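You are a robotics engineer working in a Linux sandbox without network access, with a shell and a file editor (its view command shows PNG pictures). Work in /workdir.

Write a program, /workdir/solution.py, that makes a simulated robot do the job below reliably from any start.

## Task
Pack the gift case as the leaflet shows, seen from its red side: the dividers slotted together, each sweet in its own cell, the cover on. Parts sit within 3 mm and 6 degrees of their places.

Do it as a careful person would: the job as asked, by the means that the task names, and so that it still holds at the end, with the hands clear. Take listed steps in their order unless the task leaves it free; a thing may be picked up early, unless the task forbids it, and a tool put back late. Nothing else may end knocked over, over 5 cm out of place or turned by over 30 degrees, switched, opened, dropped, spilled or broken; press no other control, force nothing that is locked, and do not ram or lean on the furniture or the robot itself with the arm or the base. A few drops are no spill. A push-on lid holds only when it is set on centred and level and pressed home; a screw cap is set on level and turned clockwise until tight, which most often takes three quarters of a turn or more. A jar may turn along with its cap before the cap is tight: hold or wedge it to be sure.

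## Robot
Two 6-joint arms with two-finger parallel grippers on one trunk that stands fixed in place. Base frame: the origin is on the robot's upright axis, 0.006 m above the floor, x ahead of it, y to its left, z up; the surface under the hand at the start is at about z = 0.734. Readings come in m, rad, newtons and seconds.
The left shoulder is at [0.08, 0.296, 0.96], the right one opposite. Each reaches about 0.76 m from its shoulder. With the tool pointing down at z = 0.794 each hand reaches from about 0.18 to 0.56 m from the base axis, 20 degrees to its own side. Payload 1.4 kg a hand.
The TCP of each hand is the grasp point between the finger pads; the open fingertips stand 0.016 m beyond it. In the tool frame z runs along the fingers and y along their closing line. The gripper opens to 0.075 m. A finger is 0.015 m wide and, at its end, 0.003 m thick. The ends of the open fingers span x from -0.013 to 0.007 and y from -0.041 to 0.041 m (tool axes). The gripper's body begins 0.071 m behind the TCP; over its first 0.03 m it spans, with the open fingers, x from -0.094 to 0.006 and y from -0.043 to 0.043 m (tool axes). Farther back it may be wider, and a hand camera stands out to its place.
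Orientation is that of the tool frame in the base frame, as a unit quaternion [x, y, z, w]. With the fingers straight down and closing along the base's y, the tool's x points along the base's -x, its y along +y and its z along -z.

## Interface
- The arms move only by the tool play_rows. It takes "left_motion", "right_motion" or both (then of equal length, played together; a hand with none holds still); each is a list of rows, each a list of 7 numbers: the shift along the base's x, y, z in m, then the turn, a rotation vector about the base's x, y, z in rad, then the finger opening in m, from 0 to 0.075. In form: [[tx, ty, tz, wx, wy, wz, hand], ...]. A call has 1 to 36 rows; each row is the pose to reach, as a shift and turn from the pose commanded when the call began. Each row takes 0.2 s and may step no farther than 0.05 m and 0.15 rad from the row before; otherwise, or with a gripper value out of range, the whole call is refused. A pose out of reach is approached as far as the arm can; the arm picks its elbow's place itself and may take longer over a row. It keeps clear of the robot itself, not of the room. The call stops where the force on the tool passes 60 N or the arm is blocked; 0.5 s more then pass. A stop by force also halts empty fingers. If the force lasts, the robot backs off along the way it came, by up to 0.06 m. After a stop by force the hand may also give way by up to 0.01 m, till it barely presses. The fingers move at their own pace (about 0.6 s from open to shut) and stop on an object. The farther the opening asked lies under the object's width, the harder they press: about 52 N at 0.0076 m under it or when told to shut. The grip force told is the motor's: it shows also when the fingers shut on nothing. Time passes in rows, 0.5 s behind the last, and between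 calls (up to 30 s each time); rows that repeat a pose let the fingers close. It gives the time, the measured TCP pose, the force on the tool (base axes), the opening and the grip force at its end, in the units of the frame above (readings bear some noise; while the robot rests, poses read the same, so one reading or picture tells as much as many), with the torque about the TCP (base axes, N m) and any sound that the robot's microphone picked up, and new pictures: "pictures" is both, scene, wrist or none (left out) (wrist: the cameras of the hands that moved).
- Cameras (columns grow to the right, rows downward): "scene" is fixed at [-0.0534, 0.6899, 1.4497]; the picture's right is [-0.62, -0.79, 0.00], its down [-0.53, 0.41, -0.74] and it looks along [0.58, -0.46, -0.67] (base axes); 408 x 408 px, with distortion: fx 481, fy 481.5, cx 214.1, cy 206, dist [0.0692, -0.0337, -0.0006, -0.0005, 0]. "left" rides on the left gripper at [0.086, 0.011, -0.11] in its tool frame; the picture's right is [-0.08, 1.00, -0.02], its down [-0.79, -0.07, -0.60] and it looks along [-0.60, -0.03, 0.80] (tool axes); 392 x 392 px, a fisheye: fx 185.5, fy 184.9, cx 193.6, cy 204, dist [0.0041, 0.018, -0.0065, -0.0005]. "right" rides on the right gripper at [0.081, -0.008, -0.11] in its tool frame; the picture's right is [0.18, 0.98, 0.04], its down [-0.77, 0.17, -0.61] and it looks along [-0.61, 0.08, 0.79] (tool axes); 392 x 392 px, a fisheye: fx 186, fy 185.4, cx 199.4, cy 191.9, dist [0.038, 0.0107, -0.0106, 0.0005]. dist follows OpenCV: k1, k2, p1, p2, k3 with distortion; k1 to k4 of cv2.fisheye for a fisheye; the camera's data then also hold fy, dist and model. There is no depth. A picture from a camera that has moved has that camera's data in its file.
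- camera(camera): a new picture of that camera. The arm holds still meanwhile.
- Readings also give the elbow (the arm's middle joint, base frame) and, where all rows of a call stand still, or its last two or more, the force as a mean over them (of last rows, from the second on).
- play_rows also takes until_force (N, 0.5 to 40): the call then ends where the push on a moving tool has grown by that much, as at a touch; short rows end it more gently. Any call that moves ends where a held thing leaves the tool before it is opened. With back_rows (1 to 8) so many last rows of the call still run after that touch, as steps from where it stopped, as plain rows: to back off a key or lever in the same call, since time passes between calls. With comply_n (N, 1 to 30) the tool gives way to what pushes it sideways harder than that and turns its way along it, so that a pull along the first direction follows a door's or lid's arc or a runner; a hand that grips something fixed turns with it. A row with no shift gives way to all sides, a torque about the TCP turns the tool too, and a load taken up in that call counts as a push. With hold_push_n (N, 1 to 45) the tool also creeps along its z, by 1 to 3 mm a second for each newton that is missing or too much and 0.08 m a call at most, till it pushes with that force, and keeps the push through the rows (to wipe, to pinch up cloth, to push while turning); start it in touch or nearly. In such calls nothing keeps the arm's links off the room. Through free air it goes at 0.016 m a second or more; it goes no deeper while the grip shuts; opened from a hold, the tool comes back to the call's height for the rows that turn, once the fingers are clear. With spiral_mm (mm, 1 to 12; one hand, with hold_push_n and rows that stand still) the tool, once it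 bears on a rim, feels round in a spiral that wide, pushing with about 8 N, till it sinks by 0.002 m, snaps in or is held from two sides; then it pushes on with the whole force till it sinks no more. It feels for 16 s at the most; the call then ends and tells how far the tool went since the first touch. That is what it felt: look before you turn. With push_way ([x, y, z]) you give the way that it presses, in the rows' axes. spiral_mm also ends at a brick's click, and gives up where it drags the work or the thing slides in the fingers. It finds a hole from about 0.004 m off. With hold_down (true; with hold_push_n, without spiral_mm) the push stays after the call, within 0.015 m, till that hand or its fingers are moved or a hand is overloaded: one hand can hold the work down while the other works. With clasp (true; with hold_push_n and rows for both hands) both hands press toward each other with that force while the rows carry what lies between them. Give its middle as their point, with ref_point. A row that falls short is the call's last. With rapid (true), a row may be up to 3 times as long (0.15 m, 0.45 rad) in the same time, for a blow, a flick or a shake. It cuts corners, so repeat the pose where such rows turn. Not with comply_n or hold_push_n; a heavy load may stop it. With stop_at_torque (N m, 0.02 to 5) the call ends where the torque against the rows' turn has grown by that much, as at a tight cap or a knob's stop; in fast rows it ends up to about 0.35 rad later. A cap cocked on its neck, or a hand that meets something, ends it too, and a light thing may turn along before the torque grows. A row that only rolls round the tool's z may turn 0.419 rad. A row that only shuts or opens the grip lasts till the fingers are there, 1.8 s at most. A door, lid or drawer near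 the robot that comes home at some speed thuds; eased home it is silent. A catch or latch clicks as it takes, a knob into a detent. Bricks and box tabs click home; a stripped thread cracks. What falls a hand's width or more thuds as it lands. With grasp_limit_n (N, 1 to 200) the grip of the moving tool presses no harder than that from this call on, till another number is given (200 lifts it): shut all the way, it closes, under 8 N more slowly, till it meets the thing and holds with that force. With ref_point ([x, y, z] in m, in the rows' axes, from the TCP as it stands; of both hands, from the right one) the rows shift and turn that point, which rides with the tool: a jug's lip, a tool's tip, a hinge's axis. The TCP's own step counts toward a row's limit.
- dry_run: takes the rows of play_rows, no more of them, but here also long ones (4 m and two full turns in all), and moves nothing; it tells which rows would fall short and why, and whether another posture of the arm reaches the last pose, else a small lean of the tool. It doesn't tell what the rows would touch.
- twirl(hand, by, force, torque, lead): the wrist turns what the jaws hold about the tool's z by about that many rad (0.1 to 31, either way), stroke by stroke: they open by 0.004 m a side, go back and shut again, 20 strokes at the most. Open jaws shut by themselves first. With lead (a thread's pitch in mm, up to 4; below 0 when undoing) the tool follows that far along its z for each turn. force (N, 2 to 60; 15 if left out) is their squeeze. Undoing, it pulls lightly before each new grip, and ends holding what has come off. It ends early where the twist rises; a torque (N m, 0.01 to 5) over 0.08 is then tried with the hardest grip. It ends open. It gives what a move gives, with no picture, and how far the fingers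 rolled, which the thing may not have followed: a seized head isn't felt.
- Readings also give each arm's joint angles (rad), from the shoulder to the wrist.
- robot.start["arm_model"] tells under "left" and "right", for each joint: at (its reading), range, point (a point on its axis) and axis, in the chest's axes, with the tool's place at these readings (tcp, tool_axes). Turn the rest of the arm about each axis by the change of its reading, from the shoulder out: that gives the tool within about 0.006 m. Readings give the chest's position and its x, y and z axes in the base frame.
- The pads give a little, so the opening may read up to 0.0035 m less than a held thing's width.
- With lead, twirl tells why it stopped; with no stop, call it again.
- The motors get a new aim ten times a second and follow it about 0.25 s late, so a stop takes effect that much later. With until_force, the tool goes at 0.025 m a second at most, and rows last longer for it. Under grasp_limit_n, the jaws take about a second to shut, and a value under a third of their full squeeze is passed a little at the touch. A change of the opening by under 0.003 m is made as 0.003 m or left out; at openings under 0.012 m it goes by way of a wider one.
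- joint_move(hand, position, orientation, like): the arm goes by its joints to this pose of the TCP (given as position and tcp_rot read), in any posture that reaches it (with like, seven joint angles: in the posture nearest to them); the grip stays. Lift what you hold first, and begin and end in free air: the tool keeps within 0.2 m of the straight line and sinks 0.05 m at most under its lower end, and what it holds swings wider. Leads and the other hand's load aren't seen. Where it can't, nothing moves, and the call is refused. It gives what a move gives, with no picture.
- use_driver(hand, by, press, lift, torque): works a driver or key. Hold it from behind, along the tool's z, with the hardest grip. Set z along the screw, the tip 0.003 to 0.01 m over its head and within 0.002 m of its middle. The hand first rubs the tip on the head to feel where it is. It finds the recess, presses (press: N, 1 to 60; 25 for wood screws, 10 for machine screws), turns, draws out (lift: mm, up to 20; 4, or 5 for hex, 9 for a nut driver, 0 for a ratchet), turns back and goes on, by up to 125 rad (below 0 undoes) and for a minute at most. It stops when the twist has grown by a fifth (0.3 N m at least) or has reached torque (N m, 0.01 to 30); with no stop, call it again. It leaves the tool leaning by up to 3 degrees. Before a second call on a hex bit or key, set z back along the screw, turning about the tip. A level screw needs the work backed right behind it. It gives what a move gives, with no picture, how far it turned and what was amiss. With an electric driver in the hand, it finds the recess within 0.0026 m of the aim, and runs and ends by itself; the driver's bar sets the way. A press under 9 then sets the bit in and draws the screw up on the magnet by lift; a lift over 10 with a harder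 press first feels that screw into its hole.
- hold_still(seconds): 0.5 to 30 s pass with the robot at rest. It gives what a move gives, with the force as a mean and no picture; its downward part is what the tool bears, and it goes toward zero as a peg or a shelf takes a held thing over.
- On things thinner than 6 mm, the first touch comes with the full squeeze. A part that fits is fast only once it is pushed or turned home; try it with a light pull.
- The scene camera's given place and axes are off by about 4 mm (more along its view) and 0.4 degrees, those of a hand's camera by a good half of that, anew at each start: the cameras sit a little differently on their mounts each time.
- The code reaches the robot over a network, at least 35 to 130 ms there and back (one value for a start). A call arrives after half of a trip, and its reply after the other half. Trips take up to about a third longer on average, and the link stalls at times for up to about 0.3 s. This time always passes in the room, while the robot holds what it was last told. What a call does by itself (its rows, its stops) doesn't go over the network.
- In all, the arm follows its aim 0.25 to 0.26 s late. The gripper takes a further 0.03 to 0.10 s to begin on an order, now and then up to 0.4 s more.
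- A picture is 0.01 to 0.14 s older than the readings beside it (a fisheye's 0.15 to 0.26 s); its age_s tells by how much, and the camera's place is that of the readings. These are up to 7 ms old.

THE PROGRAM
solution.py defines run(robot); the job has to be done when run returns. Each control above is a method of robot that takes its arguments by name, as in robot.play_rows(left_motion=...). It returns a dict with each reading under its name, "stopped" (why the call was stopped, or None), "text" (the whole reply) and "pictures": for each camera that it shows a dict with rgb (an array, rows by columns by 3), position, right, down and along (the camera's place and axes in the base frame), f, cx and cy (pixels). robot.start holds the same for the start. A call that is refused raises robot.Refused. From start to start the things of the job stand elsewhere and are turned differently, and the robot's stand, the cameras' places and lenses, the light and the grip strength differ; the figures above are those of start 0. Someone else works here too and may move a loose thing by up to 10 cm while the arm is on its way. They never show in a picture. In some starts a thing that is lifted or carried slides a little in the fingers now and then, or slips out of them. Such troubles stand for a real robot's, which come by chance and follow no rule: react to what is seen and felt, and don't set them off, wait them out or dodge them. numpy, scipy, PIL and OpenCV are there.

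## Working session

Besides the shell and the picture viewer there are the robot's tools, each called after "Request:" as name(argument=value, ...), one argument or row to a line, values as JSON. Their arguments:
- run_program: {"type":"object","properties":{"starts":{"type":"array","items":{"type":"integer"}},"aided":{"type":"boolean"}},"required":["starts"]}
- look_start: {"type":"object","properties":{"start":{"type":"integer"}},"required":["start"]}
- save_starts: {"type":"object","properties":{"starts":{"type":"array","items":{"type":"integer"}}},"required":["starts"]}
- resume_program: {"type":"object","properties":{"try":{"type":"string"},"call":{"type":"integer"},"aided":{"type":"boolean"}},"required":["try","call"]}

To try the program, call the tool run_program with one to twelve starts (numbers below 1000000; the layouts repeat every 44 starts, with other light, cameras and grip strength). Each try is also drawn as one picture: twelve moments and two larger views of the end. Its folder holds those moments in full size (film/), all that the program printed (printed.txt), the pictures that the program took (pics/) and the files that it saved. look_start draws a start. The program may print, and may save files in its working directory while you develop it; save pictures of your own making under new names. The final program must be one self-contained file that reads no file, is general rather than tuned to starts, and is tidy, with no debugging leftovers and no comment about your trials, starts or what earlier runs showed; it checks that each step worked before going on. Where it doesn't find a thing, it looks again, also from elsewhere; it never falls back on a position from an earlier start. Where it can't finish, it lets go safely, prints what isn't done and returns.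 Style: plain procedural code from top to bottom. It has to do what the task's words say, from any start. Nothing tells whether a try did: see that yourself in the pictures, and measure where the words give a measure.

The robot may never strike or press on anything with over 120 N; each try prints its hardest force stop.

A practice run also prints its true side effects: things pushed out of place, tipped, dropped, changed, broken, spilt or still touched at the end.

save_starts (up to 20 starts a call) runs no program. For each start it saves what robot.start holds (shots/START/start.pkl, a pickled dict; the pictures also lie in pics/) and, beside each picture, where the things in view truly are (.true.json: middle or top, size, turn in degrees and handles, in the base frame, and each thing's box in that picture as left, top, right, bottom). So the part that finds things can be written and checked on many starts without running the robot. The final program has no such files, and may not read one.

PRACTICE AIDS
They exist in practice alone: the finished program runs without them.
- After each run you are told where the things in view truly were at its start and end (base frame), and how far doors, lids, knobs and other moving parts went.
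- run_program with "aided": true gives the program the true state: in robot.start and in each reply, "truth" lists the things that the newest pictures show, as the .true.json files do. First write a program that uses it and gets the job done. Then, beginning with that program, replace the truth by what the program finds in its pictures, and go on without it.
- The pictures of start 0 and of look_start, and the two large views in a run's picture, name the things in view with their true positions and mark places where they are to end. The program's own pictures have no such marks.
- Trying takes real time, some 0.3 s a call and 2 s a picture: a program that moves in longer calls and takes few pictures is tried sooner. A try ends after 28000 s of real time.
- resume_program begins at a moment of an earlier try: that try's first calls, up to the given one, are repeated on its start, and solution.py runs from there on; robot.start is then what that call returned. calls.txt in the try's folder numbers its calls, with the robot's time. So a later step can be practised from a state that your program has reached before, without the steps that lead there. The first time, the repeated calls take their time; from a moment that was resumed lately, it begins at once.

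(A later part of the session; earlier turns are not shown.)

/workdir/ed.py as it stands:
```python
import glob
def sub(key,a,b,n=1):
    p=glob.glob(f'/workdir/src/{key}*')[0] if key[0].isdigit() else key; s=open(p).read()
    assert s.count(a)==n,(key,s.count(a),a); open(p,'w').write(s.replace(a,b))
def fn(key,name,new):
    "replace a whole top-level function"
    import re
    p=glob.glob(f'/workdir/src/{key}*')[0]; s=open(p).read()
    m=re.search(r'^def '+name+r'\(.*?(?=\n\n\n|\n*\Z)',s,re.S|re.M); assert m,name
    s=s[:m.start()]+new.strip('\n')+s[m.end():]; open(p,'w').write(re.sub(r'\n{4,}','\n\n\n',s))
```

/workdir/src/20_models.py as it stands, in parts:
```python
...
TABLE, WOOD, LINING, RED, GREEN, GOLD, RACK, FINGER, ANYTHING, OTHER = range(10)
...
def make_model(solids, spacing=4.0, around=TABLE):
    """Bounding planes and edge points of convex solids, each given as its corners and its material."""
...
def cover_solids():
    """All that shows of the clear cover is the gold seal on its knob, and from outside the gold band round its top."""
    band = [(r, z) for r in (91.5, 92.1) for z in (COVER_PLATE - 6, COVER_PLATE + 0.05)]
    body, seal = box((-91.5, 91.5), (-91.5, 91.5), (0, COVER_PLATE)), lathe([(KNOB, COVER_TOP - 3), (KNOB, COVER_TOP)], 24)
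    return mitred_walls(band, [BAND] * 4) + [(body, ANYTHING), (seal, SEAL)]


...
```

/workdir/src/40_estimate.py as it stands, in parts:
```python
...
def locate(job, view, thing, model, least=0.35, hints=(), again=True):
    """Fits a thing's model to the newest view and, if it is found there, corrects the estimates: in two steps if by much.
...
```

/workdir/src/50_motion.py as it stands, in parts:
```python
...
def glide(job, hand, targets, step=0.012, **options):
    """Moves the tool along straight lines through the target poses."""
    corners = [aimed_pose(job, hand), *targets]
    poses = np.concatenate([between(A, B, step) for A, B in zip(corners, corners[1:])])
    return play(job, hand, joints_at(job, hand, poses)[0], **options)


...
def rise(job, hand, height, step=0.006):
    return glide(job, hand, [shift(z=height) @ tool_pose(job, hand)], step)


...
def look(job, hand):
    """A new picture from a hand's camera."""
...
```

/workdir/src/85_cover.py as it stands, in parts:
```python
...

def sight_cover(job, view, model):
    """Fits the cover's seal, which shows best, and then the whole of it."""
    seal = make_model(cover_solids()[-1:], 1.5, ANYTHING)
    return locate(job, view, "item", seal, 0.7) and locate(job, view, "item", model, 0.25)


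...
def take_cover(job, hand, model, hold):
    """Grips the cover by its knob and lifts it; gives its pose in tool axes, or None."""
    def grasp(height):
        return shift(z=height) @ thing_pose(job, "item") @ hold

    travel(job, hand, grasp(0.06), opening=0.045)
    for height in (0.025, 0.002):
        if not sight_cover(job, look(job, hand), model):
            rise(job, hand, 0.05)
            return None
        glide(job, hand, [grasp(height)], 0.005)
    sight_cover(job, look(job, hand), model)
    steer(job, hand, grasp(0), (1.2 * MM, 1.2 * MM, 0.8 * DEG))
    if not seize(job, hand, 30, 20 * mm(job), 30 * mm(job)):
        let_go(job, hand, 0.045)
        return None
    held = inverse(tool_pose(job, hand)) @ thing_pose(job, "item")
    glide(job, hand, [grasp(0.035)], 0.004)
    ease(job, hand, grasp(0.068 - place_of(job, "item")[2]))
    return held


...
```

```bash
cd /workdir && cat > e1.py <<'EOF'
from ed import *
fn('85','sight_cover','''def sight_cover(job, view, model):
    """Fits the cover's seal, which shows best unless it is seen edge on, and then the whole cover."""
    sealed = locate(job, view, "item", make_model(cover_solids()[-1:], 1.5, ANYTHING), 0.8)
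    return locate(job, view, "item", model, 0.25 if sealed else 0.45)
''')
sub('85','''    for height in (0.025, 0.002):
        if not sight_cover(job, look(job, hand), model):
            rise(job, hand, 0.05)
            return None
        glide(job, hand, [grasp(height)], 0.005)
    sight_cover(job, look(job, hand), model)
''','''    if not sight_cover(job, look(job, hand), model):
        return None
    for height in (0.025, 0.002):
        glide(job, hand, [grasp(height)], 0.005)
        sight_cover(job, look(job, hand), model)
''')
EOF
PYTHONPATH=. python3 e1.py; cat brief.sh; for r in "058_start134 31 160" "058_start139 63 157" "058_start139 202 350"; do set -- $r; echo == $r; awk -F'[][]' -v a=$2 -v b=$3 '$2>=a && $2<=b' runs/$1/dbg.txt | grep "plan\|result\|ends\|inspect" | cut -c1-170; done
```

```text
#!/bin/bash
# brief.sh run from to [width]: log without moves (but with stops)
awk -v a=$2 -v b=$3 '{n=substr($1,2)+0} n>=a && n<=b' runs/$1/dbg.txt | grep -vE " mv .* w [-0-9.e]+ [-0-9.]+ *$" | sed -E "s/ lag .* F / F /; s/  +/ /g; s/\[ /[/g; s/ \]/]/g; s/\('(green|gold )', \[[-0-9, ]+1[56]\], 0\),? ?//g; s/([0-9]\.[0-9])[0-9]([] ])/\1\2/2g" | cut -c1-${4:-130}
== 058_start134 31 160
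[31] plan right 19.25 [  57.78    0.     25.6    -0.   -160.01   -0.  ] [  0.   0. 180.  13.]
[33] plan right 19.2 [  57.7     0.     25.57   -0.   -160.01   -0.  ] [  0.   0. 180.  13.]
[65] result False [('green', [25, -9, 36], 12)]
[85] result False [('green', [28, -9, 36], 12)]
[106] result False [('green', [27, -8, 36], 12)]
[125] result False [('green', [25, -8, 36], 12)]
[141] result False [('green', [26, -7, 37], 12)]
[150] result True [('green', [27, -1, 33], 13)]
[156] ends [0.09 0.98 0.4 ] [('green', [29, -1, 15], 0)]
[158] inspect 0.8057 [ 0.1  -0.82 -0.42 -3.19 -0.28  0.18] [('green', [29, -1, 15], 0)]
[160] inspect 0.7563 [-0.85 -0.94 -0.63 -2.7  -0.2   0.07] [('green', [29, -1, 15], 0)]
[160] plan right 5.989 [  57.82    0.     25.62   -0.   -160.01   -0.  ] [  0.   0. 180.   0.]
== 058_start139 63 157
[63] inspect 0.767 [ 0.54 -0.31 -0.69 -2.26  0.47 -0.03] [('green', [28, 0, 15], 0)]
[63] plan left 3.724 [-63.88   0.    26.87   0.   155.01   0.  ] [180.   0. 180.   0.]
[65] plan left 3.724 [-63.87   0.    26.86   0.   155.01   0.  ] [180.   0. 180.   0.]
[88] result True [('green', [28, 1, 15], 0), ('green', [-24, -2, 29], 2)]
[100] ends [0.09 0.34 0.41 9.8  4.67 2.07] [('green', [28, 0, 15], 0), ('green', [-24, -2, 15], 1)]
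[100] plan left 2.732 [ 55.72   0.    28.3    0.   175.01   0.  ] [0. 0. 0. 0.]
[112] ends [0.41 0.12 0.05 8.81 3.27 1.61] [('green', [28, 0, 15], 0), ('green', [-24, -2, 15], 1)]
[112] plan left 4.443 [ 47.87   0.    25.45   0.   145.01   0.  ] [180.   0. 180.   0.]
[128] ends [ 0.31  0.57  0.19 10.64  5.06  3.38] [('green', [27, 0, 15], 0), ('green', [-23, -1, 17], 2)]
[128] plan left 2.728 [ 55.62   0.    28.27   0.   175.01   0.  ] [0. 0. 0. 0.]
[141] ends [0.49 0.02 0.51 7.2  0.84 2.35] [('green', [28, 0, 15], 0), ('green', [-25, -1, 16], 0)]
[141] plan left 4.447 [ 47.83   0.    25.43   0.   145.01   0.  ] [180.   0. 180.   0.]
[153] ends [0.34 0.13 0.12 1.04 0.12 0.07] [('green', [28, 0, 15], 0), ('green', [-29, 0, 15], 0)]
[155] inspect 0.8358 [-0.01  1.22  5.3   0.4   1.58 -0.56] [('green', [28, 0, 15], 0), ('green', [-29, 0, 15], 0)]
[157] inspect 0.7616 [-0.27  0.23 -1.06 -1.25  0.38 -0.36] [('green', [28, 0, 15], 0), ('green', [-29, 0, 15], 0)]
[157] plan left 3.633 [-63.73   0.    26.81   0.   155.01   0.  ] [180.   0.   0.   0.]
== 058_start139 202 350
[202] inspect 0.7473 [-0.27  0.63 -0.71 -0.43  0.3   0.02] [('gold ', [-1, 29, 15], 0), ('green', [27, 0, 15], 0), ('green', [-29, 1, 15], 0)]
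[202] plan left 3.762 [-63.67   0.    26.79   0.   155.01   0.  ] [180.   0.   0.   0.]
[204] plan left 4.256 [-66.08   0.    25.39   0.   145.01   0.  ] [180.   0.   0.   0.]
[229] result False [('gold ', [1, 28, 15], 1), ('gold ', [2, -35, 25], 0), ('green', [29, 0, 15], 0), ('green', [-27, 0, 15], 0)]
[239] result False [('gold ', [0, 26, 23], 9), ('gold ', [1, -26, 38], 2), ('green', [28, 0, 15], 1), ('green', [-31, -2, 26], 9)]
[249] result False [('gold ', [0, 26, 23], 8), ('gold ', [2, -24, 36], 2), ('green', [28, 0, 15], 1), ('green', [-26, -2, 26], 8)]
[266] result False [('gold ', [0, 27, 23], 7), ('gold ', [10, -19, 41], 1), ('green', [28, 1, 15], 0), ('green', [-17, 0, 26], 9)]
[278] result False [('gold ', [0, 27, 21], 9), ('gold ', [11, -28, 42], 1), ('green', [28, 1, 15], 0), ('green', [-25, -1, 26], 11)]
[292] result False [('gold ', [0, 25, 23], 6), ('gold ', [7, -29, 42], 1), ('green', [28, 0, 15], 0), ('green', [-27, -2, 26], 9)]
[305] result False [('gold ', [1, 24, 26], 3), ('gold ', [8, -29, 42], 1), ('green', [28, 1, 15], 2), ('green', [-29, 0, 30], 11)]
[310] ends [0.01 0.63 0.09 3.66 5.71 1.93] [('green', [27, 0, 15], 1), ('green', [-31, -2, 26], 8)]
[310] plan left 2.731 [ 55.5    0.    28.22   0.   175.01   0.  ] [0. 0. 0. 0.]
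[322] ends [0.12 0.74 0.16 5.6  1.21 9.87] [('green', [28, -1, 15], 0), ('green', [-28, -2, 26], 8)]
[322] plan left 4.449 [ 47.7    0.    25.38   0.   145.01   0.  ] [180.   0. 180.   0.]
[334] ends [ 0.4   0.37  0.03  5.98  0.87 11.61] [('green', [28, -1, 15], 0), ('green', [-28, 0, 26], 8)]
[334] plan left 4.449 [ 47.68   0.    25.37   0.   145.01   0.  ] [180.   0. 180.   0.]
[346] ends [0.78 0.83 0.78 0.42 0.85 0.86] [('green', [28, -1, 15], 0), ('green', [-28, 0, 15], 0)]
[348] inspect 0.6311 [ 0.    0.19  1.48  0.08 -0.28 -0.01] [('gold ', [0, 27, 15], 0), ('gold ', [-1, -28, 15], 0), ('green', [28, -1, 15], 0), ('green', [-28, 0, 15], 0)
[350] inspect 0.7701 [ 0.37 -0.01 -0.45 -0.73 -0.03  0.19] [('gold ', [0, 27, 15], 0), ('gold ', [-1, -28, 15], 0), ('green', [28, -1, 15], 0), ('green', [-28, 0, 15], 0)
```

```bash
cd /workdir && ./brief.sh 058_start134 48 106 100 | grep -v "plan\|rack"; ./brief.sh 058_start134 142 150 100
```

```text
[50] fit held 0.76 198 [-0.6 -0.1 -0.0 0.1 0.0 0.1]
[50] fit case 0.84 380 [0.2 0.7 0.1 0.3 -0.1 0.3]
[50] try
[51] now [-5. 0. 0. 23.64 35.6] [0 0 0 0 0] 0 [-6.2 0.4 0.4 24.3 35.2]
[55] now [-3.79 0.7 0.8 18.1 26.7]
[56] off [0. 0. 0. 17.64 25.6] [0. 1.8 0.6 0. 0.] 0 [5.9 1.2 3.3 19.8 26.3]
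[57] off [0. 0. 0. 17.64 25.6] [0. 1.8 0.6 0. 0.] -0.1366 [6.1 1.4 2.9 19.7 25.9]
[58] off [0. 0. 0. 17.64 25.6] [0. 1.8 0.6 0. 0.] -0.2673 [6.8 1.2 2.5 19.2 25.5]
[59] now [0. 0. 0. 17.64 25.6] [0. 1.8 0.6 0. 0.] -0.3798 [7.0 0.4 1.7 19.7 25.7]
[60] now [0.5 0. 0. 17.64 17.6] [0. 0. 1.8 0. 0.] -0.3798 [7.6 0.1 0.9 19.5 16.0]
[61] now [0. 0. 0. 17.64 25.6] [0. 2.4 0.8 0. 0.] -0.3798 [5.0 -2.1 -1.4 19.6 24.4]
[62] now [0.5 0. 0. 17.64 17.6] [0. 0. 2.4 0. 0.] -0.3798 [7.2 -1.2 -2.2 19.5 17.2]
[63] off [0. 0. 0. 17.64 25.6] [0. 3. 1. 0. 0.] -0.3798 [5.6 -2.8 -2.1 19.2 23.8]
[64] now [0. 0. 0. 17.64 25.6] [0. 3. 1. 0. 0.] -0.2295 [6.4 -1.6 -0.0 19.6 25.2]
[65] now [0.5 0. 0. 17.64 17.6] [0 0 3 0 0] -0.2295 [7.8 0.3 0.8 19.5 17.]
[65] result False [('green', [25, -9, 36], 12)]
[67] fit held 0.76 198 [-0.1 -0.0 -0.0 0.1 0.0 0.1]
[67] fit case 0.85 383 [-0.0 1.3 -0.2 0.1 -0.0 0.2]
[67] try
[68] off [-5. 0. 0. 23.64 35.6] [0 0 0 0 0] 0 [-8.7 -1.1 -2.5 23.2 33.4]
[69] off [-5. 0. 0. 23.64 35.6] [0 0 0 0 0] 0.112 [-6.3 2.2 1.8 26.4 37.0]
[70] now [-5. 0. 0. 23.64 35.6] [0 0 0 0 0] -0.01245 [-5.4 -1.1 -1.3 20.8 31.4]
[74] now [-3.78 -1.0 -1.0 13.6 22.5]
[75] now [0. 0. 0. 17.64 25.6] [0. 1.8 0.6 0. 0.] -0.01245 [5.0 0.5 2.8 19.7 25.4]
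[76] off [0.5 0. 0. 17.64 17.6] [0. 0. 1.8 0. 0.] -0.01245 [8.8 3.0 4.3 20.3 16.8]
[77] off [0.5 0. 0. 17.64 17.6] [0. 0. 1.8 0. 0.] -0.236 [7.6 2.4 3.4 19.8 16.3]
[78] off [0.5 0. 0. 17.64 17.6] [0. 0. 1.8 0. 0.] -0.4127 [7.6 1.9 2.4 19.5 15.9]
[79] now [0.5 0. 0. 17.64 17.6] [0. 0. 1.8 0. 0.] -0.5435 [7.3 1.1 1.2 19.8 15.9]
[80] off [0. 0. 0. 17.64 25.6] [0. 2.4 0.8 0. 0.] -0.5435 [6.1 -4.4 -4.1 19.4 24.3]
[81] off [0. 0. 0. 17.64 25.6] [0. 2.4 0.8 0. 0.] -0.2876 [6.1 -2.6 -1.4 19.6 24.8]
[82] now [0. 0. 0. 17.64 25.6] [0. 2.4 0.8 0. 0.] -0.1634 [6.2 -1.3 0.2 19.6 25.3]
[83] now [0.5 0. 0. 17.64 17.6] [0. 0. 2.4 0. 0.] -0.1634 [7.0 0.3 1.7 19.7 17.7]
[84] now [0. 0. 0. 17.64 25.6] [0. 3. 1. 0. 0.] -0.1634 [6.4 -0.7 1.1 19.7 24.6]
[85] now [0.5 0. 0. 17.64 17.6] [0 0 3 0 0] -0.1634 [10.0 0.9 2.2 19.6 16.6]
[85] result False [('green', [28, -9, 36], 12)]
[87] fit held 0.76 198 [-0.0 -0.0 -0.1 0.2 -0.0 0.0]
[87] fit case 0.84 385 [-1.4 0.3 0.2 0.1 -0.0 0.3]
[87] try
[88] off [-5. 0. 0. 23.64 35.6] [0 0 0 0 0] 0 [-8.2 -1.6 -2.7 22.2 33.2]
[89] now [-5. 0. 0. 23.64 35.6] [0 0 0 0 0] 0.1327 [-5.4 1.4 1.9 24.8 36.4]
[93] now [-2.99 -0.9 -0.7 14.5 22.4]
[94] off [0. 0. 0. 17.64 25.6] [0. 1.8 0.6 0. 0.] 0.1327 [6.6 3.9 6.4 20.1 25.7]
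[95] off [0. 0. 0. 17.64 25.6] [0. 1.8 0.6 0. 0.] -0.1768 [6.9 2.2 4.7 19.9 25.2]
[96] off [0. 0. 0. 17.64 25.6] [0. 1.8 0.6 0. 0.] -0.387 [7.0 2.1 3.9 20.1 25.2]
[97] off [0. 0. 0. 17.64 25.6] [0. 1.8 0.6 0. 0.] -0.5691 [7.2 1.1 2.6 20.1 25.0]
[98] now [0. 0. 0. 17.64 25.6] [0. 1.8 0.6 0. 0.] -0.6804 [6.9 -0.3 0.8 19.6 24.9]
[99] off [0.5 0. 0. 17.64 17.6] [0. 0. 1.8 0. 0.] -0.6804 [7.5 -1.6 -3.0 19.1 16.0]
[100] now [0.5 0. 0. 17.64 17.6] [0. 0. 1.8 0. 0.] -0.5387 [7.3 -1.3 -1.1 19.8 16.9]
[101] off [0. 0. 0. 17.64 25.6] [0. 2.4 0.8 0. 0.] -0.5387 [4.4 -2.7 -2.7 19.7 24.9]
[102] now [0. 0. 0. 17.64 25.6] [0. 2.4 0.8 0. 0.] -0.3749 [5.6 -1.5 -0.8 20.3 26.0]
[103] now [0.5 0. 0. 17.64 17.6] [0. 0. 2.4 0. 0.] -0.3749 [7.2 -1.4 -1.9 19.8 17.6]
[104] off [0. 0. 0. 17.64 25.6] [0. 3. 1. 0. 0.] -0.3749 [5.3 -3.2 -2.2 19.3 24.3]
[105] now [0. 0. 0. 17.64 25.6] [0. 3. 1. 0. 0.] -0.2098 [6.5 -1.2 0.0 19.7 24.6]
[106] now [0.5 0. 0. 17.64 17.6] [0 0 3 0 0] -0.2098 [8.1 0.2 1.2 19.7 17.0]
[106] result False [('green', [27, -8, 36], 12)]
[143] fit held 0.78 197 [-0.1 -0.0 -0.1 0.1 -0.0 0.0]
[143] fit case 0.83 383 [-0.2 0.3 -0.2 0.1 -0.0 0.0]
[143] try
[144] now [-5. 0. 0. 23.64 35.6] [0 0 0 0 0] 0 [-8.5 -1.3 -2.1 24.9 35.9]
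[148] now [-4.03 -0.0 0.3 14.1 22.8]
[149] now [0. 0. 0. 17.64 25.6] [0. 1.8 0.6 0. 0.] 0 [1.9 1.4 2.0 17.2 24.1]
[150] now [0.5 0. 0. 17.64 17.6] [0. 0. 1.8 0. 0.] 0 [4.6 1.0 1.6 15.5 14.3]
[150] result True [('green', [27, -1, 33], 13)]
```

```bash
cd /workdir && ./brief.sh 058_start139 80 98 100 | grep -v "plan\|rack"; echo; ./brief.sh 058_start139 216 240 130
```

```text
[80] now [-5. 0. 0. 25.53 37.5] [0 0 0 0 0] -0.1191 [-4.7 -0.5 -0.1 27.0 38.3]
[84] now [-4.47 1.9 1.3 13.7 29.0]
[85] off [0. 0. 0. 13.53 27.5] [0. 1.8 0.6 0. 0.] -0.1191 [4.4 -5.2 -3.1 15.1 27.4]
[86] now [0. 0. 0. 13.53 27.5] [0. 1.8 0.6 0. 0.] 0.1329 [6.2 0.5 1.8 16.0 27.3]
[87] off [0.5 0. 0. 13.53 19.5] [0. 0. 1.8 0. 0.] 0.1329 [5.2 -2.7 -1.5 11.4 16.8]
[88] now [0.5 0. 0. 13.53 19.5] [0. 0. 1.8 0. 0.] 0.2592 [4.6 0.2 0.5 11.6 16.6]
[88] result True [('green', [-24, -2, 29], 2)]
[89] off [0. 0. 0. 7.11 7.1] [0. 0. 0. 0. 0.] 0.2592 [1.2 2.7 2.7 4.3 6.1]
[90] now [0. 0. 0. 7.11 7.1] [0. 0. 0. 0. 0.] 0.09471 [1.1 0.2 1.5 2.8 4.4]
[91] now [0 0 0 0 0] [0. 0. 0. 0. 0.] 0.09471 [1.07 0.1 1.4 0.9 2.5]
[92] off [0 0 0 0 0] [0.5 1. 1. 0. 0.] 0.09471 [1.47 2.1 2.9 -1.0 -1.0]
[93] off [0 0 0 0 0] [0.5 1. 1. 0. 0.] -0.05824 [1.45 1.6 2.7 -1.3 -1.3]
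[94] off [0 0 0 0 0] [0.5 1. 1. 0. 0.] -0.1883 [1.34 1.1 2.5 -0.9 -0.9]
[95] now [0 0 0 0 0] [0.5 1. 1. 0. 0.] -0.3001 [1.24 0.9 2.2 -1.7 -1.6]

[217] fit held 0.38 29 [-0.0 -0. -0. -0. -0. 0.]
[217] fit case 0.87 644 [-0.8 0.8 -0.8 -0.0 0.3 -0.0]
[217] try
[218] off [-3. 0. 0. 25.29 35.2] [0 0 0 0 0] 0 [-1.7 -2.4 -1.2 29.9 37.9]
[219] now [-3. 0. 0. 25.29 35.2] [0 0 0 0 0] 0.1119 [-2.8 -0.8 -0.7 28.4 37.5]
[221] now [-4.17 0.7 1.0 15.9 27.1]
[222] now [0. 0. 0. 13.29 21.2] [0 0 0 0 0] 0.1119 [-2.8 1.2 1.6 11.1 22.0]
[223] off [0. -0. -0. 5.64 9.6] [0 0 0 0 0] 0 [-0.2 2.4 2.9 14.2 20.7]
[224] now [0. -1.5 -1.5 5.64 9.6] [0 0 0 0 0] 0 [-1.1 -2.6 -0.1 15.9 20.9]
[225] now [0. 1. 1. 5.64 9.6] [0 0 0 0 0] 0 [-0.5 -0.0 1.2 16.0 20.7]
[226] off [0. -3. -3. 5.64 9.6] [0 0 0 0 0] 0 [0.2 -14.2 -10.9 7.4 12.2]
[227] off [0. 2. 2. 5.64 9.6] [0 0 0 0 0] 0 [2.6 2.7 1.6 7.0 9.5]
[228] off [0. -4.5 -4.5 5.64 9.6] [0 0 0 0 0] 0 [2.1 -6.5 -5.1 6.7 10.8]
[229] off [0. 3. 3. 5.64 9.6] [0 0 0 0 0] 0 [2.3 2.6 1.9 7.1 9.2]
[229] result False [('gold ', [1, 28, 15], 1), ('gold ', [2, -35, 25], 0), ]
[231] fit held 1 29 [0.62 -0.1 0.0 -0.0 0.0 -0.1]
[231] fit case 0.63 577 [1.4 0.7 1.0 -0. -0.3 0.1]
[231] try
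[232] off [-3. 0. 0. 25.28 35.2] [0 0 0 0 0] 0 [-1.7 -2.3 -1.4 28.7 37.6]
[233] now [-3. 0. 0. 25.28 35.2] [0 0 0 0 0] 0.1142 [-2.2 0.3 0.1 26.9 36.5]
[235] now [-2.37 -0.4 -0.4 19.5 29.5]
[236] now [0. 0. 0. 13.28 21.2] [0 0 0 0 0] 0.1142 [0.0 -0.9 -0.9 16.0 24.8]
[237] now [0. 0. 0. 13.28 21.2] [0 0 0 0 0] 0.1142 [1.9 -0.8 -1.4 16.9 24.6]
[238] now [0. 0. 0. 13.28 21.2] [0 0 0 0 0] 0.1142 [2.4 -0.3 -1.1 17.1 24.5]
[239] now [0. 0. 0. 13.28 21.2] [0 0 0 0 0] 0.1142 [3.2 -0.3 -1.1 17.3 24.0]
[239] result False [('gold ', [0, 26, 23], 9), ('gold ', [1, -26, 38], 2), ('green', [28, 0, 15], 1), ('green', [-31, -2, 26], 9)]
```

```bash
cd /workdir && ls && cat build.sh && wc -l src/*.py && cat src/70_dividers.py
```

```text
__pycache__
bak
base0.py
brief.sh
build.sh
cache
cal.pkl
crop.py
dbg.py
dev.py
e.py
e1.py
ed.py
final.py
kin.py
last5.py
lib.py
mont.py
names.py
old_30_edges.py
pic.py
pics
plot.py
res.py
runs
seg.sh
shots
show.py
solution.py
src
start0
t1.py
t10.py
t11.py
t12.py
t13.py
t14.py
t15.py
t16.py
t17.py
t18.py
t19.py
t2.py
t20.py
t21.py
t22.py
t23.py
t24.py
t25.py
t26.py
t27.py
t28.py
t29.py
t3.py
t30.py
t31.py
t32.py
t33.py
t34.py
t35.py
t36.py
t37.py
t38.py
t39.py
t4.py
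t40.py
t41.py
t42.py
t43.py
t44.py
t45.py
t46.py
t47.py
t48.py
t49.py
t5.py
t50.py
t51.py
t52.py
t53.py
t54.py
t55.py
t56.py
t57.py
t58.py
t59.py
t6.py
t60.py
t61.py
t7.py
t8.py
t9.py
tries.py
truth.py
v
vis0.py
x.py
x1.py
x2.py
xbase.py
#!/bin/bash
# build.sh dev [extra files] | final
cd /workdir
if [ "$1" = final ]; then cat src/[0-9]*.py | grep -v '^ *DEBUG(' > solution.py; else shift; cat src/[0-9]*.py "$@" dbg.py > solution.py; fi
python3 -m py_compile solution.py && wc -l solution.py
    7 src/00_head.py
  173 src/10_geometry.py
  143 src/20_models.py
  184 src/30_edges.py
  144 src/40_estimate.py
  223 src/50_motion.py
  126 src/60_search.py
  167 src/65_survey.py
  320 src/70_dividers.py
  236 src/80_sweets.py
  151 src/85_cover.py
   43 src/90_run.py
 1917 total
# ---------------------------------------------------------------- dividers

def plan_divider(job, source, seat, end=0):
    """Chooses hand and grip so that both places are within reach with as little lean of the divider as can be.

    The grip is near the given end (1 or -1), or near either: the middle folds, and can catch on a finger.
    """
    pitch, offset, side, lean = np.meshgrid(np.arange(-20, 36, 5) * DEG, np.array([-54, 54]) * mm(job),
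                                            [0, np.pi], np.arange(-24, 25) * DEG, indexing="ij")
    hold = shift(offset, 0, DIVIDER_HEIGHT * mm(job) - 9 * MM) @ pointing(0, pitch) @ shift(z=-FINGERTIP)
    plans = []
    for hand in HANDS:
        costs = []
        for place, weight in ((source, 1.5), (seat, 1.0)):
            tools = place @ spin("z", side) @ spin("x", lean) @ hold
            room = np.min([joints_at(job, hand, shift(z=z) @ tools)[1] for z in (-0.005, 0.04)], 0)
            cost = weight * np.abs(lean) / DEG + 150 * np.maximum(0.02 - room, 0) + 1000 * (room < 0.005)
            cost += 5 * np.linalg.norm(tools[..., :3, 3] - job[hand]["links"]["root"], axis=-1) * (place is seat)
            cost += 1000 * (offset * np.cos(side) * end < 0)
            costs.append(cost.reshape(*cost.shape[:2], -1))
        total = costs[0].min(2) + costs[1].min(2) + np.abs(pitch[..., 0, 0] - 5 * DEG) / (20 * DEG)
        best = np.unravel_index(total.argmin(), total.shape)
        ways = [(side[best].flat[cost[best].argmin()], lean[best].flat[cost[best].argmin()]) for cost in costs]
        plans.append((total[best], hand, hold[best][0, 0], ways))
    cost, hand, hold, ways = min(plans, key=lambda plan: plan[0])
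    DEBUG(job, "plan", hand, cost, SIX(hold), np.degrees(ways).ravel())
    if cost >= 1000:
        raise Trouble("a divider or its place is out of reach")
    return hand, hold, ways


def divider_leeway(along, across, up, roll, tilt, yaw):
    return np.diag(1 / np.r_[np.array([along, across, up]) * MM, np.array([roll, tilt, yaw]) * DEG] ** 2)


def in_jaws(held):
    """The nearest pose of a divider that lies flat between the fingers."""
    across = np.array([0, np.sign(held[1, 1]), 0])
    along = unit(held[:3, 0] * [1, 0, 1])
    return pose(np.c_[along, across, np.cross(along, across)], held[:3, 3] * [1, 0, 1])


def holds_sweets(job):
    return any(in_case(job, sweet["point"]) for sweet in job["sweets"])


def reach_for(job, hand, thing, source, lean, hold, opening):
    """Brings the open fingers down round the divider that stands at source in the rack or case, if that is still there."""
    def grasp(height):
        return shift(z=height) @ on(job, thing, source) @ spin("x", lean) @ hold

    scene = rack_model(job) if thing == "rack" else case_model(job)
    travel(job, hand, grasp(0.06), opening=opening)
    for height, step in ((0.02, 0.012), (0, 0.005)):
        if not locate(job, look(job, hand), thing, scene):
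            return False
        glide(job, hand, [grasp(height)], step)
    steer(job, hand, grasp(0), (1.5 * MM, 1 * MM, 0.8 * DEG))
    return True


def take_divider(job, hand, thing, source, lean, hold):
    """Grips the divider that stands at source in the rack or case and lifts it; gives its pose in tool axes, or None."""
    opening = 0.013 if holds_sweets(job) else 0.02
    if not reach_for(job, hand, thing, source, lean, hold, opening):
        return None
    if not seize(job, hand, 200, 1 * MM, 4.5 * MM):
        slacken(job, hand)
        let_go(job, hand, opening)
        return None
    locate(job, look(job, hand), thing, rack_model(job) if thing == "rack" else case_model(job))
    held = in_jaws(inverse(tool_pose(job, hand)) @ on(job, thing, source))
    for height, step in ((0.012, 0.002), (0.06, 0.012)):
        glide(job, hand, [shift(z=height) @ on(job, thing, source) @ spin("x", lean) @ hold], step)
    return held


def watch_divider(job, hand, material, model, held):
    """Looks at the divider in the hand and at the case under it; gives its pose in tool axes, or None if it is gone."""
    if not job[hand]["holding"]:
        return None
    view = look(job, hand)
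    fit = fit_held(job, view, model, in_jaws(held), divider_leeway(2, 0.4, 0.6, 0.4, 0.4, 0.4))
    held = fit["pose"] if fit["share"] > 0.3 else held
    job[hand]["load"] = [carry(held, corners * mm(job)) for corners, _ in divider_solids(material)]
    locate(job, past_load(job, view), "case", case_model(job))
    return held


def fitting(job, hand, material, held, seat, lean):
    """What the steps of an insertion have in common. Its x axis points to the end of the divider that goes in first."""
    pivot = shift(z=DIVIDER_HEIGHT / 2 * mm(job) * (material == GOLD))
    fits = [{"hand": hand, "half": DIVIDER_LENGTH[material] / 2 * mm(job), "lean": pivot @ spin("x", way * lean) @ inverse(pivot),
             "seat": on(job, "case", seat) @ spin("z", angle), "held": held @ spin("z", angle), "trim": 0.0, "play": 1.8}
            for way, angle in ((1, 0), (-1, np.pi))]
    rooms = [joints_at(job, hand, tool_for(fit, np.array([0, 0, 0, 15, 27]) * MM))[1] for fit in fits]
    gripped_behind = [inverse(fit["held"])[0, 3] < 0 for fit in fits]
    return fits[np.argmax(np.minimum(rooms, 0.008) + 0.001 * np.array(gripped_behind))]


def tool_for(fit, offsets):
    """The tool pose for five offsets of a divider from its seat: along it, sideways at both ends, upward at both ends."""
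    along, y1, y2, z1, z2 = np.moveaxis(offsets, -1, 0)
    tilts = spin("z", (y1 - y2) / 2 / fit["half"]) @ spin("y", (z2 - z1) / 2 / fit["half"]) @ fit["lean"]
    return fit["seat"] @ shift(along, (y1 + y2) / 2, (z1 + z2) / 2) @ tilts @ inverse(fit["held"])


def offsets_of(job, fit, joints=None):
    T = inverse(fit["seat"]) @ tool_pose(job, fit["hand"], joints) @ fit["held"]
    ends = T[..., :3, 3:] + T[..., :3, :1] * [fit["half"], -fit["half"]]
    return np.concatenate([T[..., :1, 3], ends[..., 1, :], ends[..., 2, :]], -1)


def work_in(job, fit, offsets, forces=(0, 0, 0, 0, 0), sway=(0, 0, 0, 0, 0)):
    """Aims at five offsets (mm), adds forces (N) along them and sways to and fro (mm); gives the offsets reached.

    Where friction leaves the part out of line, a sideways force is built up until it is in line again.
    """
    hand = fit["hand"]
    slopes = (offsets_of(job, fit, job[hand]["joints"] + 1e-5 * np.eye(6)) - offsets_of(job, fit)) / 1e-5
    swing = np.outer(np.interp(np.arange(25 if np.any(sway) else 1), [0, 6, 18, 24], [0, 1, -1, 0]), sway)
    for run_up in (7, 3, 3, 3, 3, 3):
        pushes = forces + swing / 3 + fit["trim"] * np.array([0, 1, 1, 0, 0])
        path = joints_at(job, hand, tool_for(fit, (offsets + swing) * MM))[0] + pushes @ slopes.T / JOINT_STIFFNESS
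        play(job, hand, np.r_[np.linspace(aimed_joints(job, hand), path[0], run_up)[1:-1], path])
        now, swing = offsets_of(job, fit) / MM, swing[:1]
        DEBUG(job, "now" if abs(now[1:3].mean()) < 1.8 else "  off", np.array(offsets), np.array(sway), fit["trim"], now)
        if abs(now[1:3].mean()) < fit["play"]:
            break
        fit["trim"] = np.clip(fit["trim"] - 0.06 * now[1:3].mean(), -2.5, 2.5)
    return now


def enter_grooves(job, fit, deeper=0):
    """Slides the leading end along the wall into its groove, then the other end over the rim into its own."""
    rim = (CASE_TOP - CASE_FLOOR) * mm(job) / MM
    low = rim - np.clip(0.7 / (abs(fit["lean"][2, 1]) + 0.01), 3, 9) - deeper
    work_in(job, fit, [-5, 0, 0, rim + 3, rim + 15])
    steer(job, fit["hand"], tool_for(fit, np.array([-5, 0, 0, low, rim + 6]) * MM), (1.5 * MM, 1 * MM, 0.6 * DEG), 4)
    DEBUG(job, "now", offsets_of(job, fit) / MM)
    for wide in (1.8, 2.4, 3):
        rode_over = work_in(job, fit, [0, 0, 0, low, rim + 5], [1.4, 0, 0, 0, 0], [0, wide, wide / 3, 0, 0])[0] > 7.5
        if rode_over:
            return deeper < 5 and enter_grooves(job, fit, deeper + 2.5)
        if work_in(job, fit, [0.5, 0, 0, low, rim - 3], [0.8, 0, 0, 0, -1], [0, 0, wide, 0, 0])[3:].max() < rim - 2.5:
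            return True
    return False


def enter_notches(job, fit):
    """Slides the tilted divider lengthwise until it straddles the two below it, then sideways into their notches.

    It stops as soon as it sinks, and pushes less toward the middle of the case, where those two would bow.
    """
    top, outward = DIVIDER_HEIGHT * mm(job) / MM, -np.sign((inverse(fit["seat"]) @ thing_pose(job, "case"))[1, 3])
    work_in(job, fit, [-3, 0, 0, top + 4, top + 14])
    steer(job, fit["hand"], tool_for(fit, np.array([-3, 0, 0, top - 3, top + 7]) * MM), (1.5 * MM, 1.5 * MM, 0.6 * DEG), 3)
    DEBUG(job, "now", offsets_of(job, fit) / MM)
    for push in (1, 1.6, 2.2, 2.8):
        if work_in(job, fit, [0, 0, 0, top - 8, top], [push, 0, 0, -1.2, -0.6])[3:].mean() < top - 4.5:
            break
    else:
        return False
    fit.update(trim=0.0, play=np.inf)
    for aside in outward * np.array([0, 1.5, -1, 3, -2, 4.5, -3]):
        now = work_in(job, fit, [0, aside, aside, top / 2 - 5, top / 2 - 1], [0.8, aside / 3, aside / 3, -1, -1])
        if now[3:].mean() < top / 2 - 4.5:
            return True
    return False


def push_home(job, fit):
    """Pushes a divider down as far as its lean allows, and tells whether it then stands in line with its seat."""
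    goal = max((CASE_TOP - CASE_FLOOR) * mm(job) / MM - 1 / (abs(fit["lean"][2, 1]) + 0.01), 0)
    now = offsets_of(job, fit) / MM
    for wide in (0, 0, 1, 1, 2, 3):
        level = max(now[3:].mean() - 7, goal)
        now = work_in(job, fit, [0, 0, 0, level, level], [0, 0, 0, -1, -1], [wide / 2, wide, wide, 0, 0])
        if now[3:].max() < goal + 2 and abs(now[1:3]).max() < 3.5:
            return True
    return False


def out_of_line(job, view, seat, along):
    """How far (mm) a green divider stands beside its seat, so far along it; 0 if it doesn't show there."""
    offsets = np.arange(-28, 28.1, 0.5)
    slab = box(along + np.array([-3, 0, 3]), (-1.5, 0, 1.5), np.linspace(0, DIVIDER_HEIGHT, 8))
    points = carry(on(job, "case", seat), (slab + offsets[:, None, None] * [0, 1, 0]) * mm(job))
    green = likeness(sample(view["looks"], pixels(job, view, points)), "green").mean(1)
    return abs(np.average(offsets, weights=np.maximum(green - 0.85 * green.max(), 0))) if green.max() > 0.4 else 0


def tuck_end(job, seat, end):
    """Closes the fingers loosely round an end of a bowed divider and sways it along the wall, till it springs into its groove."""
    try:
        hand, hold, (_, (side, lean)) = plan_divider(job, on(job, "case", seat), on(job, "case", seat), end)
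    except Trouble:
        return
    make_way(job, hand)
    if reach_for(job, hand, "case", seat @ spin("z", side), lean, hold, 0.05):
        grip(job, hand, (4.5 + 10 * abs(lean)) * MM, 8, grasp_limit_n=200)
        fit = fitting(job, hand, GREEN, inverse(hold), seat @ spin("z", side), lean)
        work_in(job, dict(fit, play=np.inf), [0, 0, 0, 0, 0], sway=[0, 1.5, 1.5, 0, 0])
        let_go(job, hand, 0.02)


def straighten(job, hand, count):
    """Sees to it that so many green dividers stand straight, with both ends in their grooves, and tells whether they do."""
    tucked = []
    for distance in (0.19, 0.17, 0.21, 0.18, 0.2):
        middle = thing_pose(job, "case")[:3, 3]
        view = look_at(job, best_eye(job, hand, middle), middle, distance)
        locate(job, view, "case", case_model(job))
        off = np.array([[out_of_line(job, view, seat, along) for along in (0, 75, -75)] for _, seat in DIVIDER_SEATS[:count]])
        DEBUG(job, "ends", off.ravel(), REL(["green"]))
        if off.max() < 2.7 or len(tucked) == 4:
            return off.max() < 2.7
        worst = off.max(1).argmax()
        tucked.append(min((worst, 1), (worst, -1), key=lambda end: (tucked.count(end), -off[end])))
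        tuck_end(job, DIVIDER_SEATS[worst][1], tucked[-1][1])


def divider_in(job, view, slot):
    """The material of the divider in a slot of the rack, or None: its top shows, or it hides the slot's dark line."""
    def looks(y, z, x=range(-75, 76, 5)):
        points = carry(place, box(x, y, [z]) * mm(job))
        return np.median(sample(view["looks"], pixels(job, view, points)).reshape(len(x), len(y), 3), 0)

    place = on(job, "rack", slot_pose(slot))
    red, blue, bright = (looks(range(-3, 4), DIVIDER_HEIGHT) - looks([0], RACK_SEAT, (-96, -93, 93, 96))).T
    slanting = abs(unit(carry(inverse(place), eye_pose(job, view)[:3, 3])[1:])[0]) > 0.45
    hidden = slanting and looks((-5, 5), RACK_SEAT)[:, 2].min() - looks((-1, 0, 1), RACK_SEAT)[:, 2].min() < 0.35
    return GREEN if red.min() < -0.33 else GOLD if hidden or np.minimum(-blue, bright - blue).max() > 0.15 else None


def spot_rack(job, hand, swing):
    """Finds the rack afresh and reads which divider stands in each slot. Tells whether it was about where it should be."""
    expected, slots = thing_pose(job, "rack")[:3, 3], range(len(RACK_SLOTS))
    view = look_at(job, hand, expected, 0.22, swing, 24)
    job["racked"] = dict.fromkeys(slots, OTHER)
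    if not find(job, [view], "rack", rack_model(job), centre=expected, reach=0.13):
        find(job, look_round(job), "rack", rack_model(job))
        return False
    job["racked"] = {slot: divider_in(job, view, slot) for slot in slots if divider_in(job, view, slot)}
    DEBUG(job, "slots", job["racked"])
    return np.linalg.norm(thing_pose(job, "rack")[:3, 3] - expected) < 0.04


def inspect_divider(job, hand, material, seat, distance):
    """Looks along a seat, then across it; gives the pose in the case (mm) of the divider at or near it, or None."""
    round_it = [(corners, OTHER if own == OTHER else ANYTHING) for corners, own in placed(case_and_contents(job), inverse(seat))]
    model = make_model(divider_solids(material) + round_it, 2, ANYTHING)
    way = carry(inverse(on(job, "case", seat)), job[hand]["links"]["root"])
    standing, stiffness = seat, divider_leeway(1, 4, 6, 4, 3, 2)
    for angle, slant in ((0, 20), (np.pi / 2, 44)):
        swing = np.clip(wrap(angle - np.arctan2(way[1], way[0]), np.pi), -1, 1)
        view = look_at(job, hand, on(job, "case", seat)[:3, 3], distance, swing, slant)
        locate(job, view, "case", case_model(job))
        fit = fit_held(job, view, model, inverse(tool_pose(job, hand)) @ on(job, "case", standing), stiffness)
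        standing, stiffness = within(job, "case", tool_pose(job, hand) @ fit["pose"]), stiffness + fit["information"] / 8
        DEBUG(job, "inspect", fit["share"], to_six(inverse(seat) @ standing) * [1, 1, 1, 57, 57, 57], REL(["divider"]))
    return standing if fit["share"] > 0.45 else None


def is_home(job, seat, standing):
    """Whether a divider is down in its seat. Between sweets it shows less clearly."""
    ends = box((-80, 80), [0], [DIVIDER_HEIGHT / 2])
    return abs(carry(inverse(seat) @ standing, ends) - ends).max() < (8 if holds_sweets(job) else 3)


def insert_divider(job, hand, material, held, seat, lean):
    """Carries a divider to the case and works it in. One that had to be held leaning drops home when it is let go."""
    model = make_model(divider_solids(material), 2, ANYTHING)
    travel(job, hand, on(job, "case", seat) @ shift(z=0.06) @ spin("x", lean) @ inverse(held))
    for attempt in range(7):
        glide(job, hand, [on(job, "case", seat) @ shift(z=0.036) @ spin("x", lean) @ inverse(held)], 0.003)
        held = watch_divider(job, hand, material, model, held)
        if held is None:
            break
        DEBUG(job, "try")
        fit = fitting(job, hand, material, held, seat, lean)
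        entered = enter_grooves(job, fit) if material == GREEN else enter_notches(job, fit)
        DEBUG(job, "result", entered, REL(["divider"]))
        if entered and push_home(job, fit):
            break
    slacken(job, hand)
    let_go(job, hand, 0.013)


def pack_divider(job, number):
    """Slots a divider in. Once it has left the rack, it is looked for in the case first, and set right if need be."""
    material, seat = DIVIDER_SEATS[number]
    taken, straight = number in job["packed"], True
    job["packed"].discard(number)
    needed = sum(DIVIDER_SEATS[k][0] == material for k in range(len(DIVIDER_SEATS)) if k not in job["packed"])
    hand = plan_divider(job, on(job, "rack", slot_pose(1)), on(job, "case", seat))[0]
    for attempt in range(8):
        thing, source = "case", inspect_divider(job, hand, material, seat, 0.17 + 0.02 * (attempt % 3)) if taken else None
        if source is None:
            spotted = spot_rack(job, hand, (0, 0.6, -0.6)[attempt % 3])
            slots = [slot for slot in job["racked"] if spotted and job["racked"][slot] == material]
            if len(slots) < (needed if taken else 1):
                continue
            job["visited"].append(min(slots, key=job["visited"].count))
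            thing, source = "rack", slot_pose(job["visited"][-1])
        elif is_home(job, seat, source) and (straight or material == GOLD):
            if not straight:
                print("An end of a green divider stays beside its groove.")
            job["packed"].add(number)
            return
        hand, hold, ((side, lean), (seat_side, seat_lean)) = plan_divider(job, on(job, thing, source), on(job, "case", seat))
        make_way(job, hand)
        held = take_divider(job, hand, thing, source @ spin("z", side), lean, hold)
        if held is not None:
            taken = True
            insert_divider(job, hand, material, held, seat @ spin("z", seat_side), seat_lean)
            straight = holds_sweets(job) or straighten(job, hand, min(number + 1, 2))
    raise Trouble("a divider could not be found, taken or slotted in")
```

```bash
cd /workdir && cat dbg.py x.py | head -120; ls runs | tail -30; cat t61.py | head -40
```

```text
import pickle, copy, sys, time
np.set_printoptions(precision=2, suppress=True, linewidth=220)
DLOG = []; DMOV = []; DTXT = []; DSTATE = {"call": 0, "truth": {}, "t0": time.process_time()}
def SIX(T): return (to_six(T) * [1000, 1000, 1000, 57.3, 57.3, 57.3]).round(2)
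def SAY(*a): DTXT.append(f'[{DSTATE["call"]}] ' + " ".join(f"{x:.4g}" if isinstance(x, float) else str(x) for x in a))
def DEBUG(job, *a):
    who = sys._getframe(1).f_code.co_name
    if who == "play":
        h, r, aim = a; f = sys._getframe(2); names = []
        while f and len(names) < 2: names.append(f.f_code.co_name); f = f.f_back
        DMOV.append((h, job[h]["joints"], joints_for(job[h]["links"], aim)[0], r[h + "_ft_force"], r[h + "_ft_torque"]))
        SAY("  mv", h[0], "<".join(names), (tool_pose(job, h)[:3, 3] * 1000).round(1), "lag", ((read_pose(r, h) - aim)[:3, 3] * 1000).round(1), ((job[h]["joints"] - joints_for(job[h]["links"], aim)[0]) * 1000).round().astype(int), "F", r[h + "_ft_force"], "w", r[h + "_grip_width"], r[h + "_gripper_force"], r["stopped"] or "", *[l for l in r["text"].split("\n") if not l.startswith(("left", "right", "chest", "clock", "truth"))])
    elif who == "look":
        v = a[0]
        DLOG.append(dict(call=DSTATE["call"], who=sys._getframe(2).f_code.co_name, view={k: x for k, x in v.items() if k not in ("image", "looks", "free", "rgb")}, job=copy.deepcopy({k: x for k, x in job.items() if k not in ("robot", "views")}), truth=DSTATE.get("last"), fits=[]))
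    elif len(a) == 4 and isinstance(a[1], dict) and "share" in a[1]:
        v, f, T0, thing = a
        SAY("  fit", thing, round(float(f["share"]), 2), len(f.get("near", [])), SIX(inverse(T0) @ f["pose"]))
        if "edges" in f and DLOG: DLOG[-1]["fits"].append((thing, project(v, carry(f["pose"], f["edges"]["points"])).astype(np.float32), f["near"] > 0.2, f["pose"], T0))
    else: SAY(*a)
class Spy:
    def __init__(s, r): s.r = r; s.start = r.start; s.Refused = r.Refused; s.note(r.start)
    def note(s, r):
        if r.get("truth"):
            DSTATE["last"] = r["truth"]
            for n in {t["name"] for t in r["truth"]}: DSTATE["truth"][n] = [t for t in r["truth"] if t["name"] == n]
    def __getattr__(s, n):
        def f(**k):
            DSTATE["call"] += 1; r = getattr(s.r, n)(**k); s.note(r); return r
        return f
_run = run
def run(robot):
    try: _run(Spy(robot))
    finally:
        SAY("cpu", time.process_time() - DSTATE["t0"])
        open("dbg.txt", "w").write("\n".join(DTXT) + "\n"); pickle.dump(DLOG, open("log.pkl", "wb")); pickle.dump(DMOV, open("mov.pkl", "wb"))
def TRUE(n,k=0): return DSTATE['truth'][n][k]
def INCASE(t):
    c=TRUE('gift case'); W=shift(*c['centre'][:2],c['foot_top_z'][0])@spin('z',(c['yaw']+90)*DEG); return carry(inverse(W),t['centre'])/(c['size'][0]/184)
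def REL(names):
    if 'gift case' not in DSTATE['truth']: return []
    return [(t['name'][:5],(INCASE(t).round(1) if names==[''] else INCASE(t).round().astype(int)).tolist(),t['tilt']) for n in DSTATE['truth'] for t in DSTATE['truth'][n] if any(x in n for x in names) and abs(INCASE(t)).max()<100]
def NEAR(p):
    if 'gift case' not in DSTATE['truth']: return ''
    t=min([t for n in DSTATE['truth'] for t in DSTATE['truth'][n] if n[:3] in ('bee','pun','jam','rum','mar')],key=lambda t:np.linalg.norm(t['centre']-p)); return (t['name'][:5],INCASE(t).round(1).tolist(),t['tilt'])
055_start33
055_start35
055_start38
055_start39
055_start41
055_start6
056_start29
056_start33
056_start35
056_start39
056_start41
056_start43
057_start29
057_start39
057_start60
057_start63
057_start76
057_start77
058_start132
058_start133
058_start134
058_start135
058_start137
058_start139
058_start141
058_start143
058_start145
058_start146
058_start150
058_start152
import json,glob,numpy as np
R=[]
for s in range(44):
    for f in glob.glob(f'shots/{s}/pics/*.true.json'):
        c=[t for t in json.load(open(f))['things'] if t['name']=='clear cover']
        if c: p=c[0]['centre']; R.append((round(min(np.hypot(p[0]-0.06,p[1]-y) for y in(0.3,-0.3)),3).item(),s)); break
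print(sorted(R)[::-1][:12],len(R))
```

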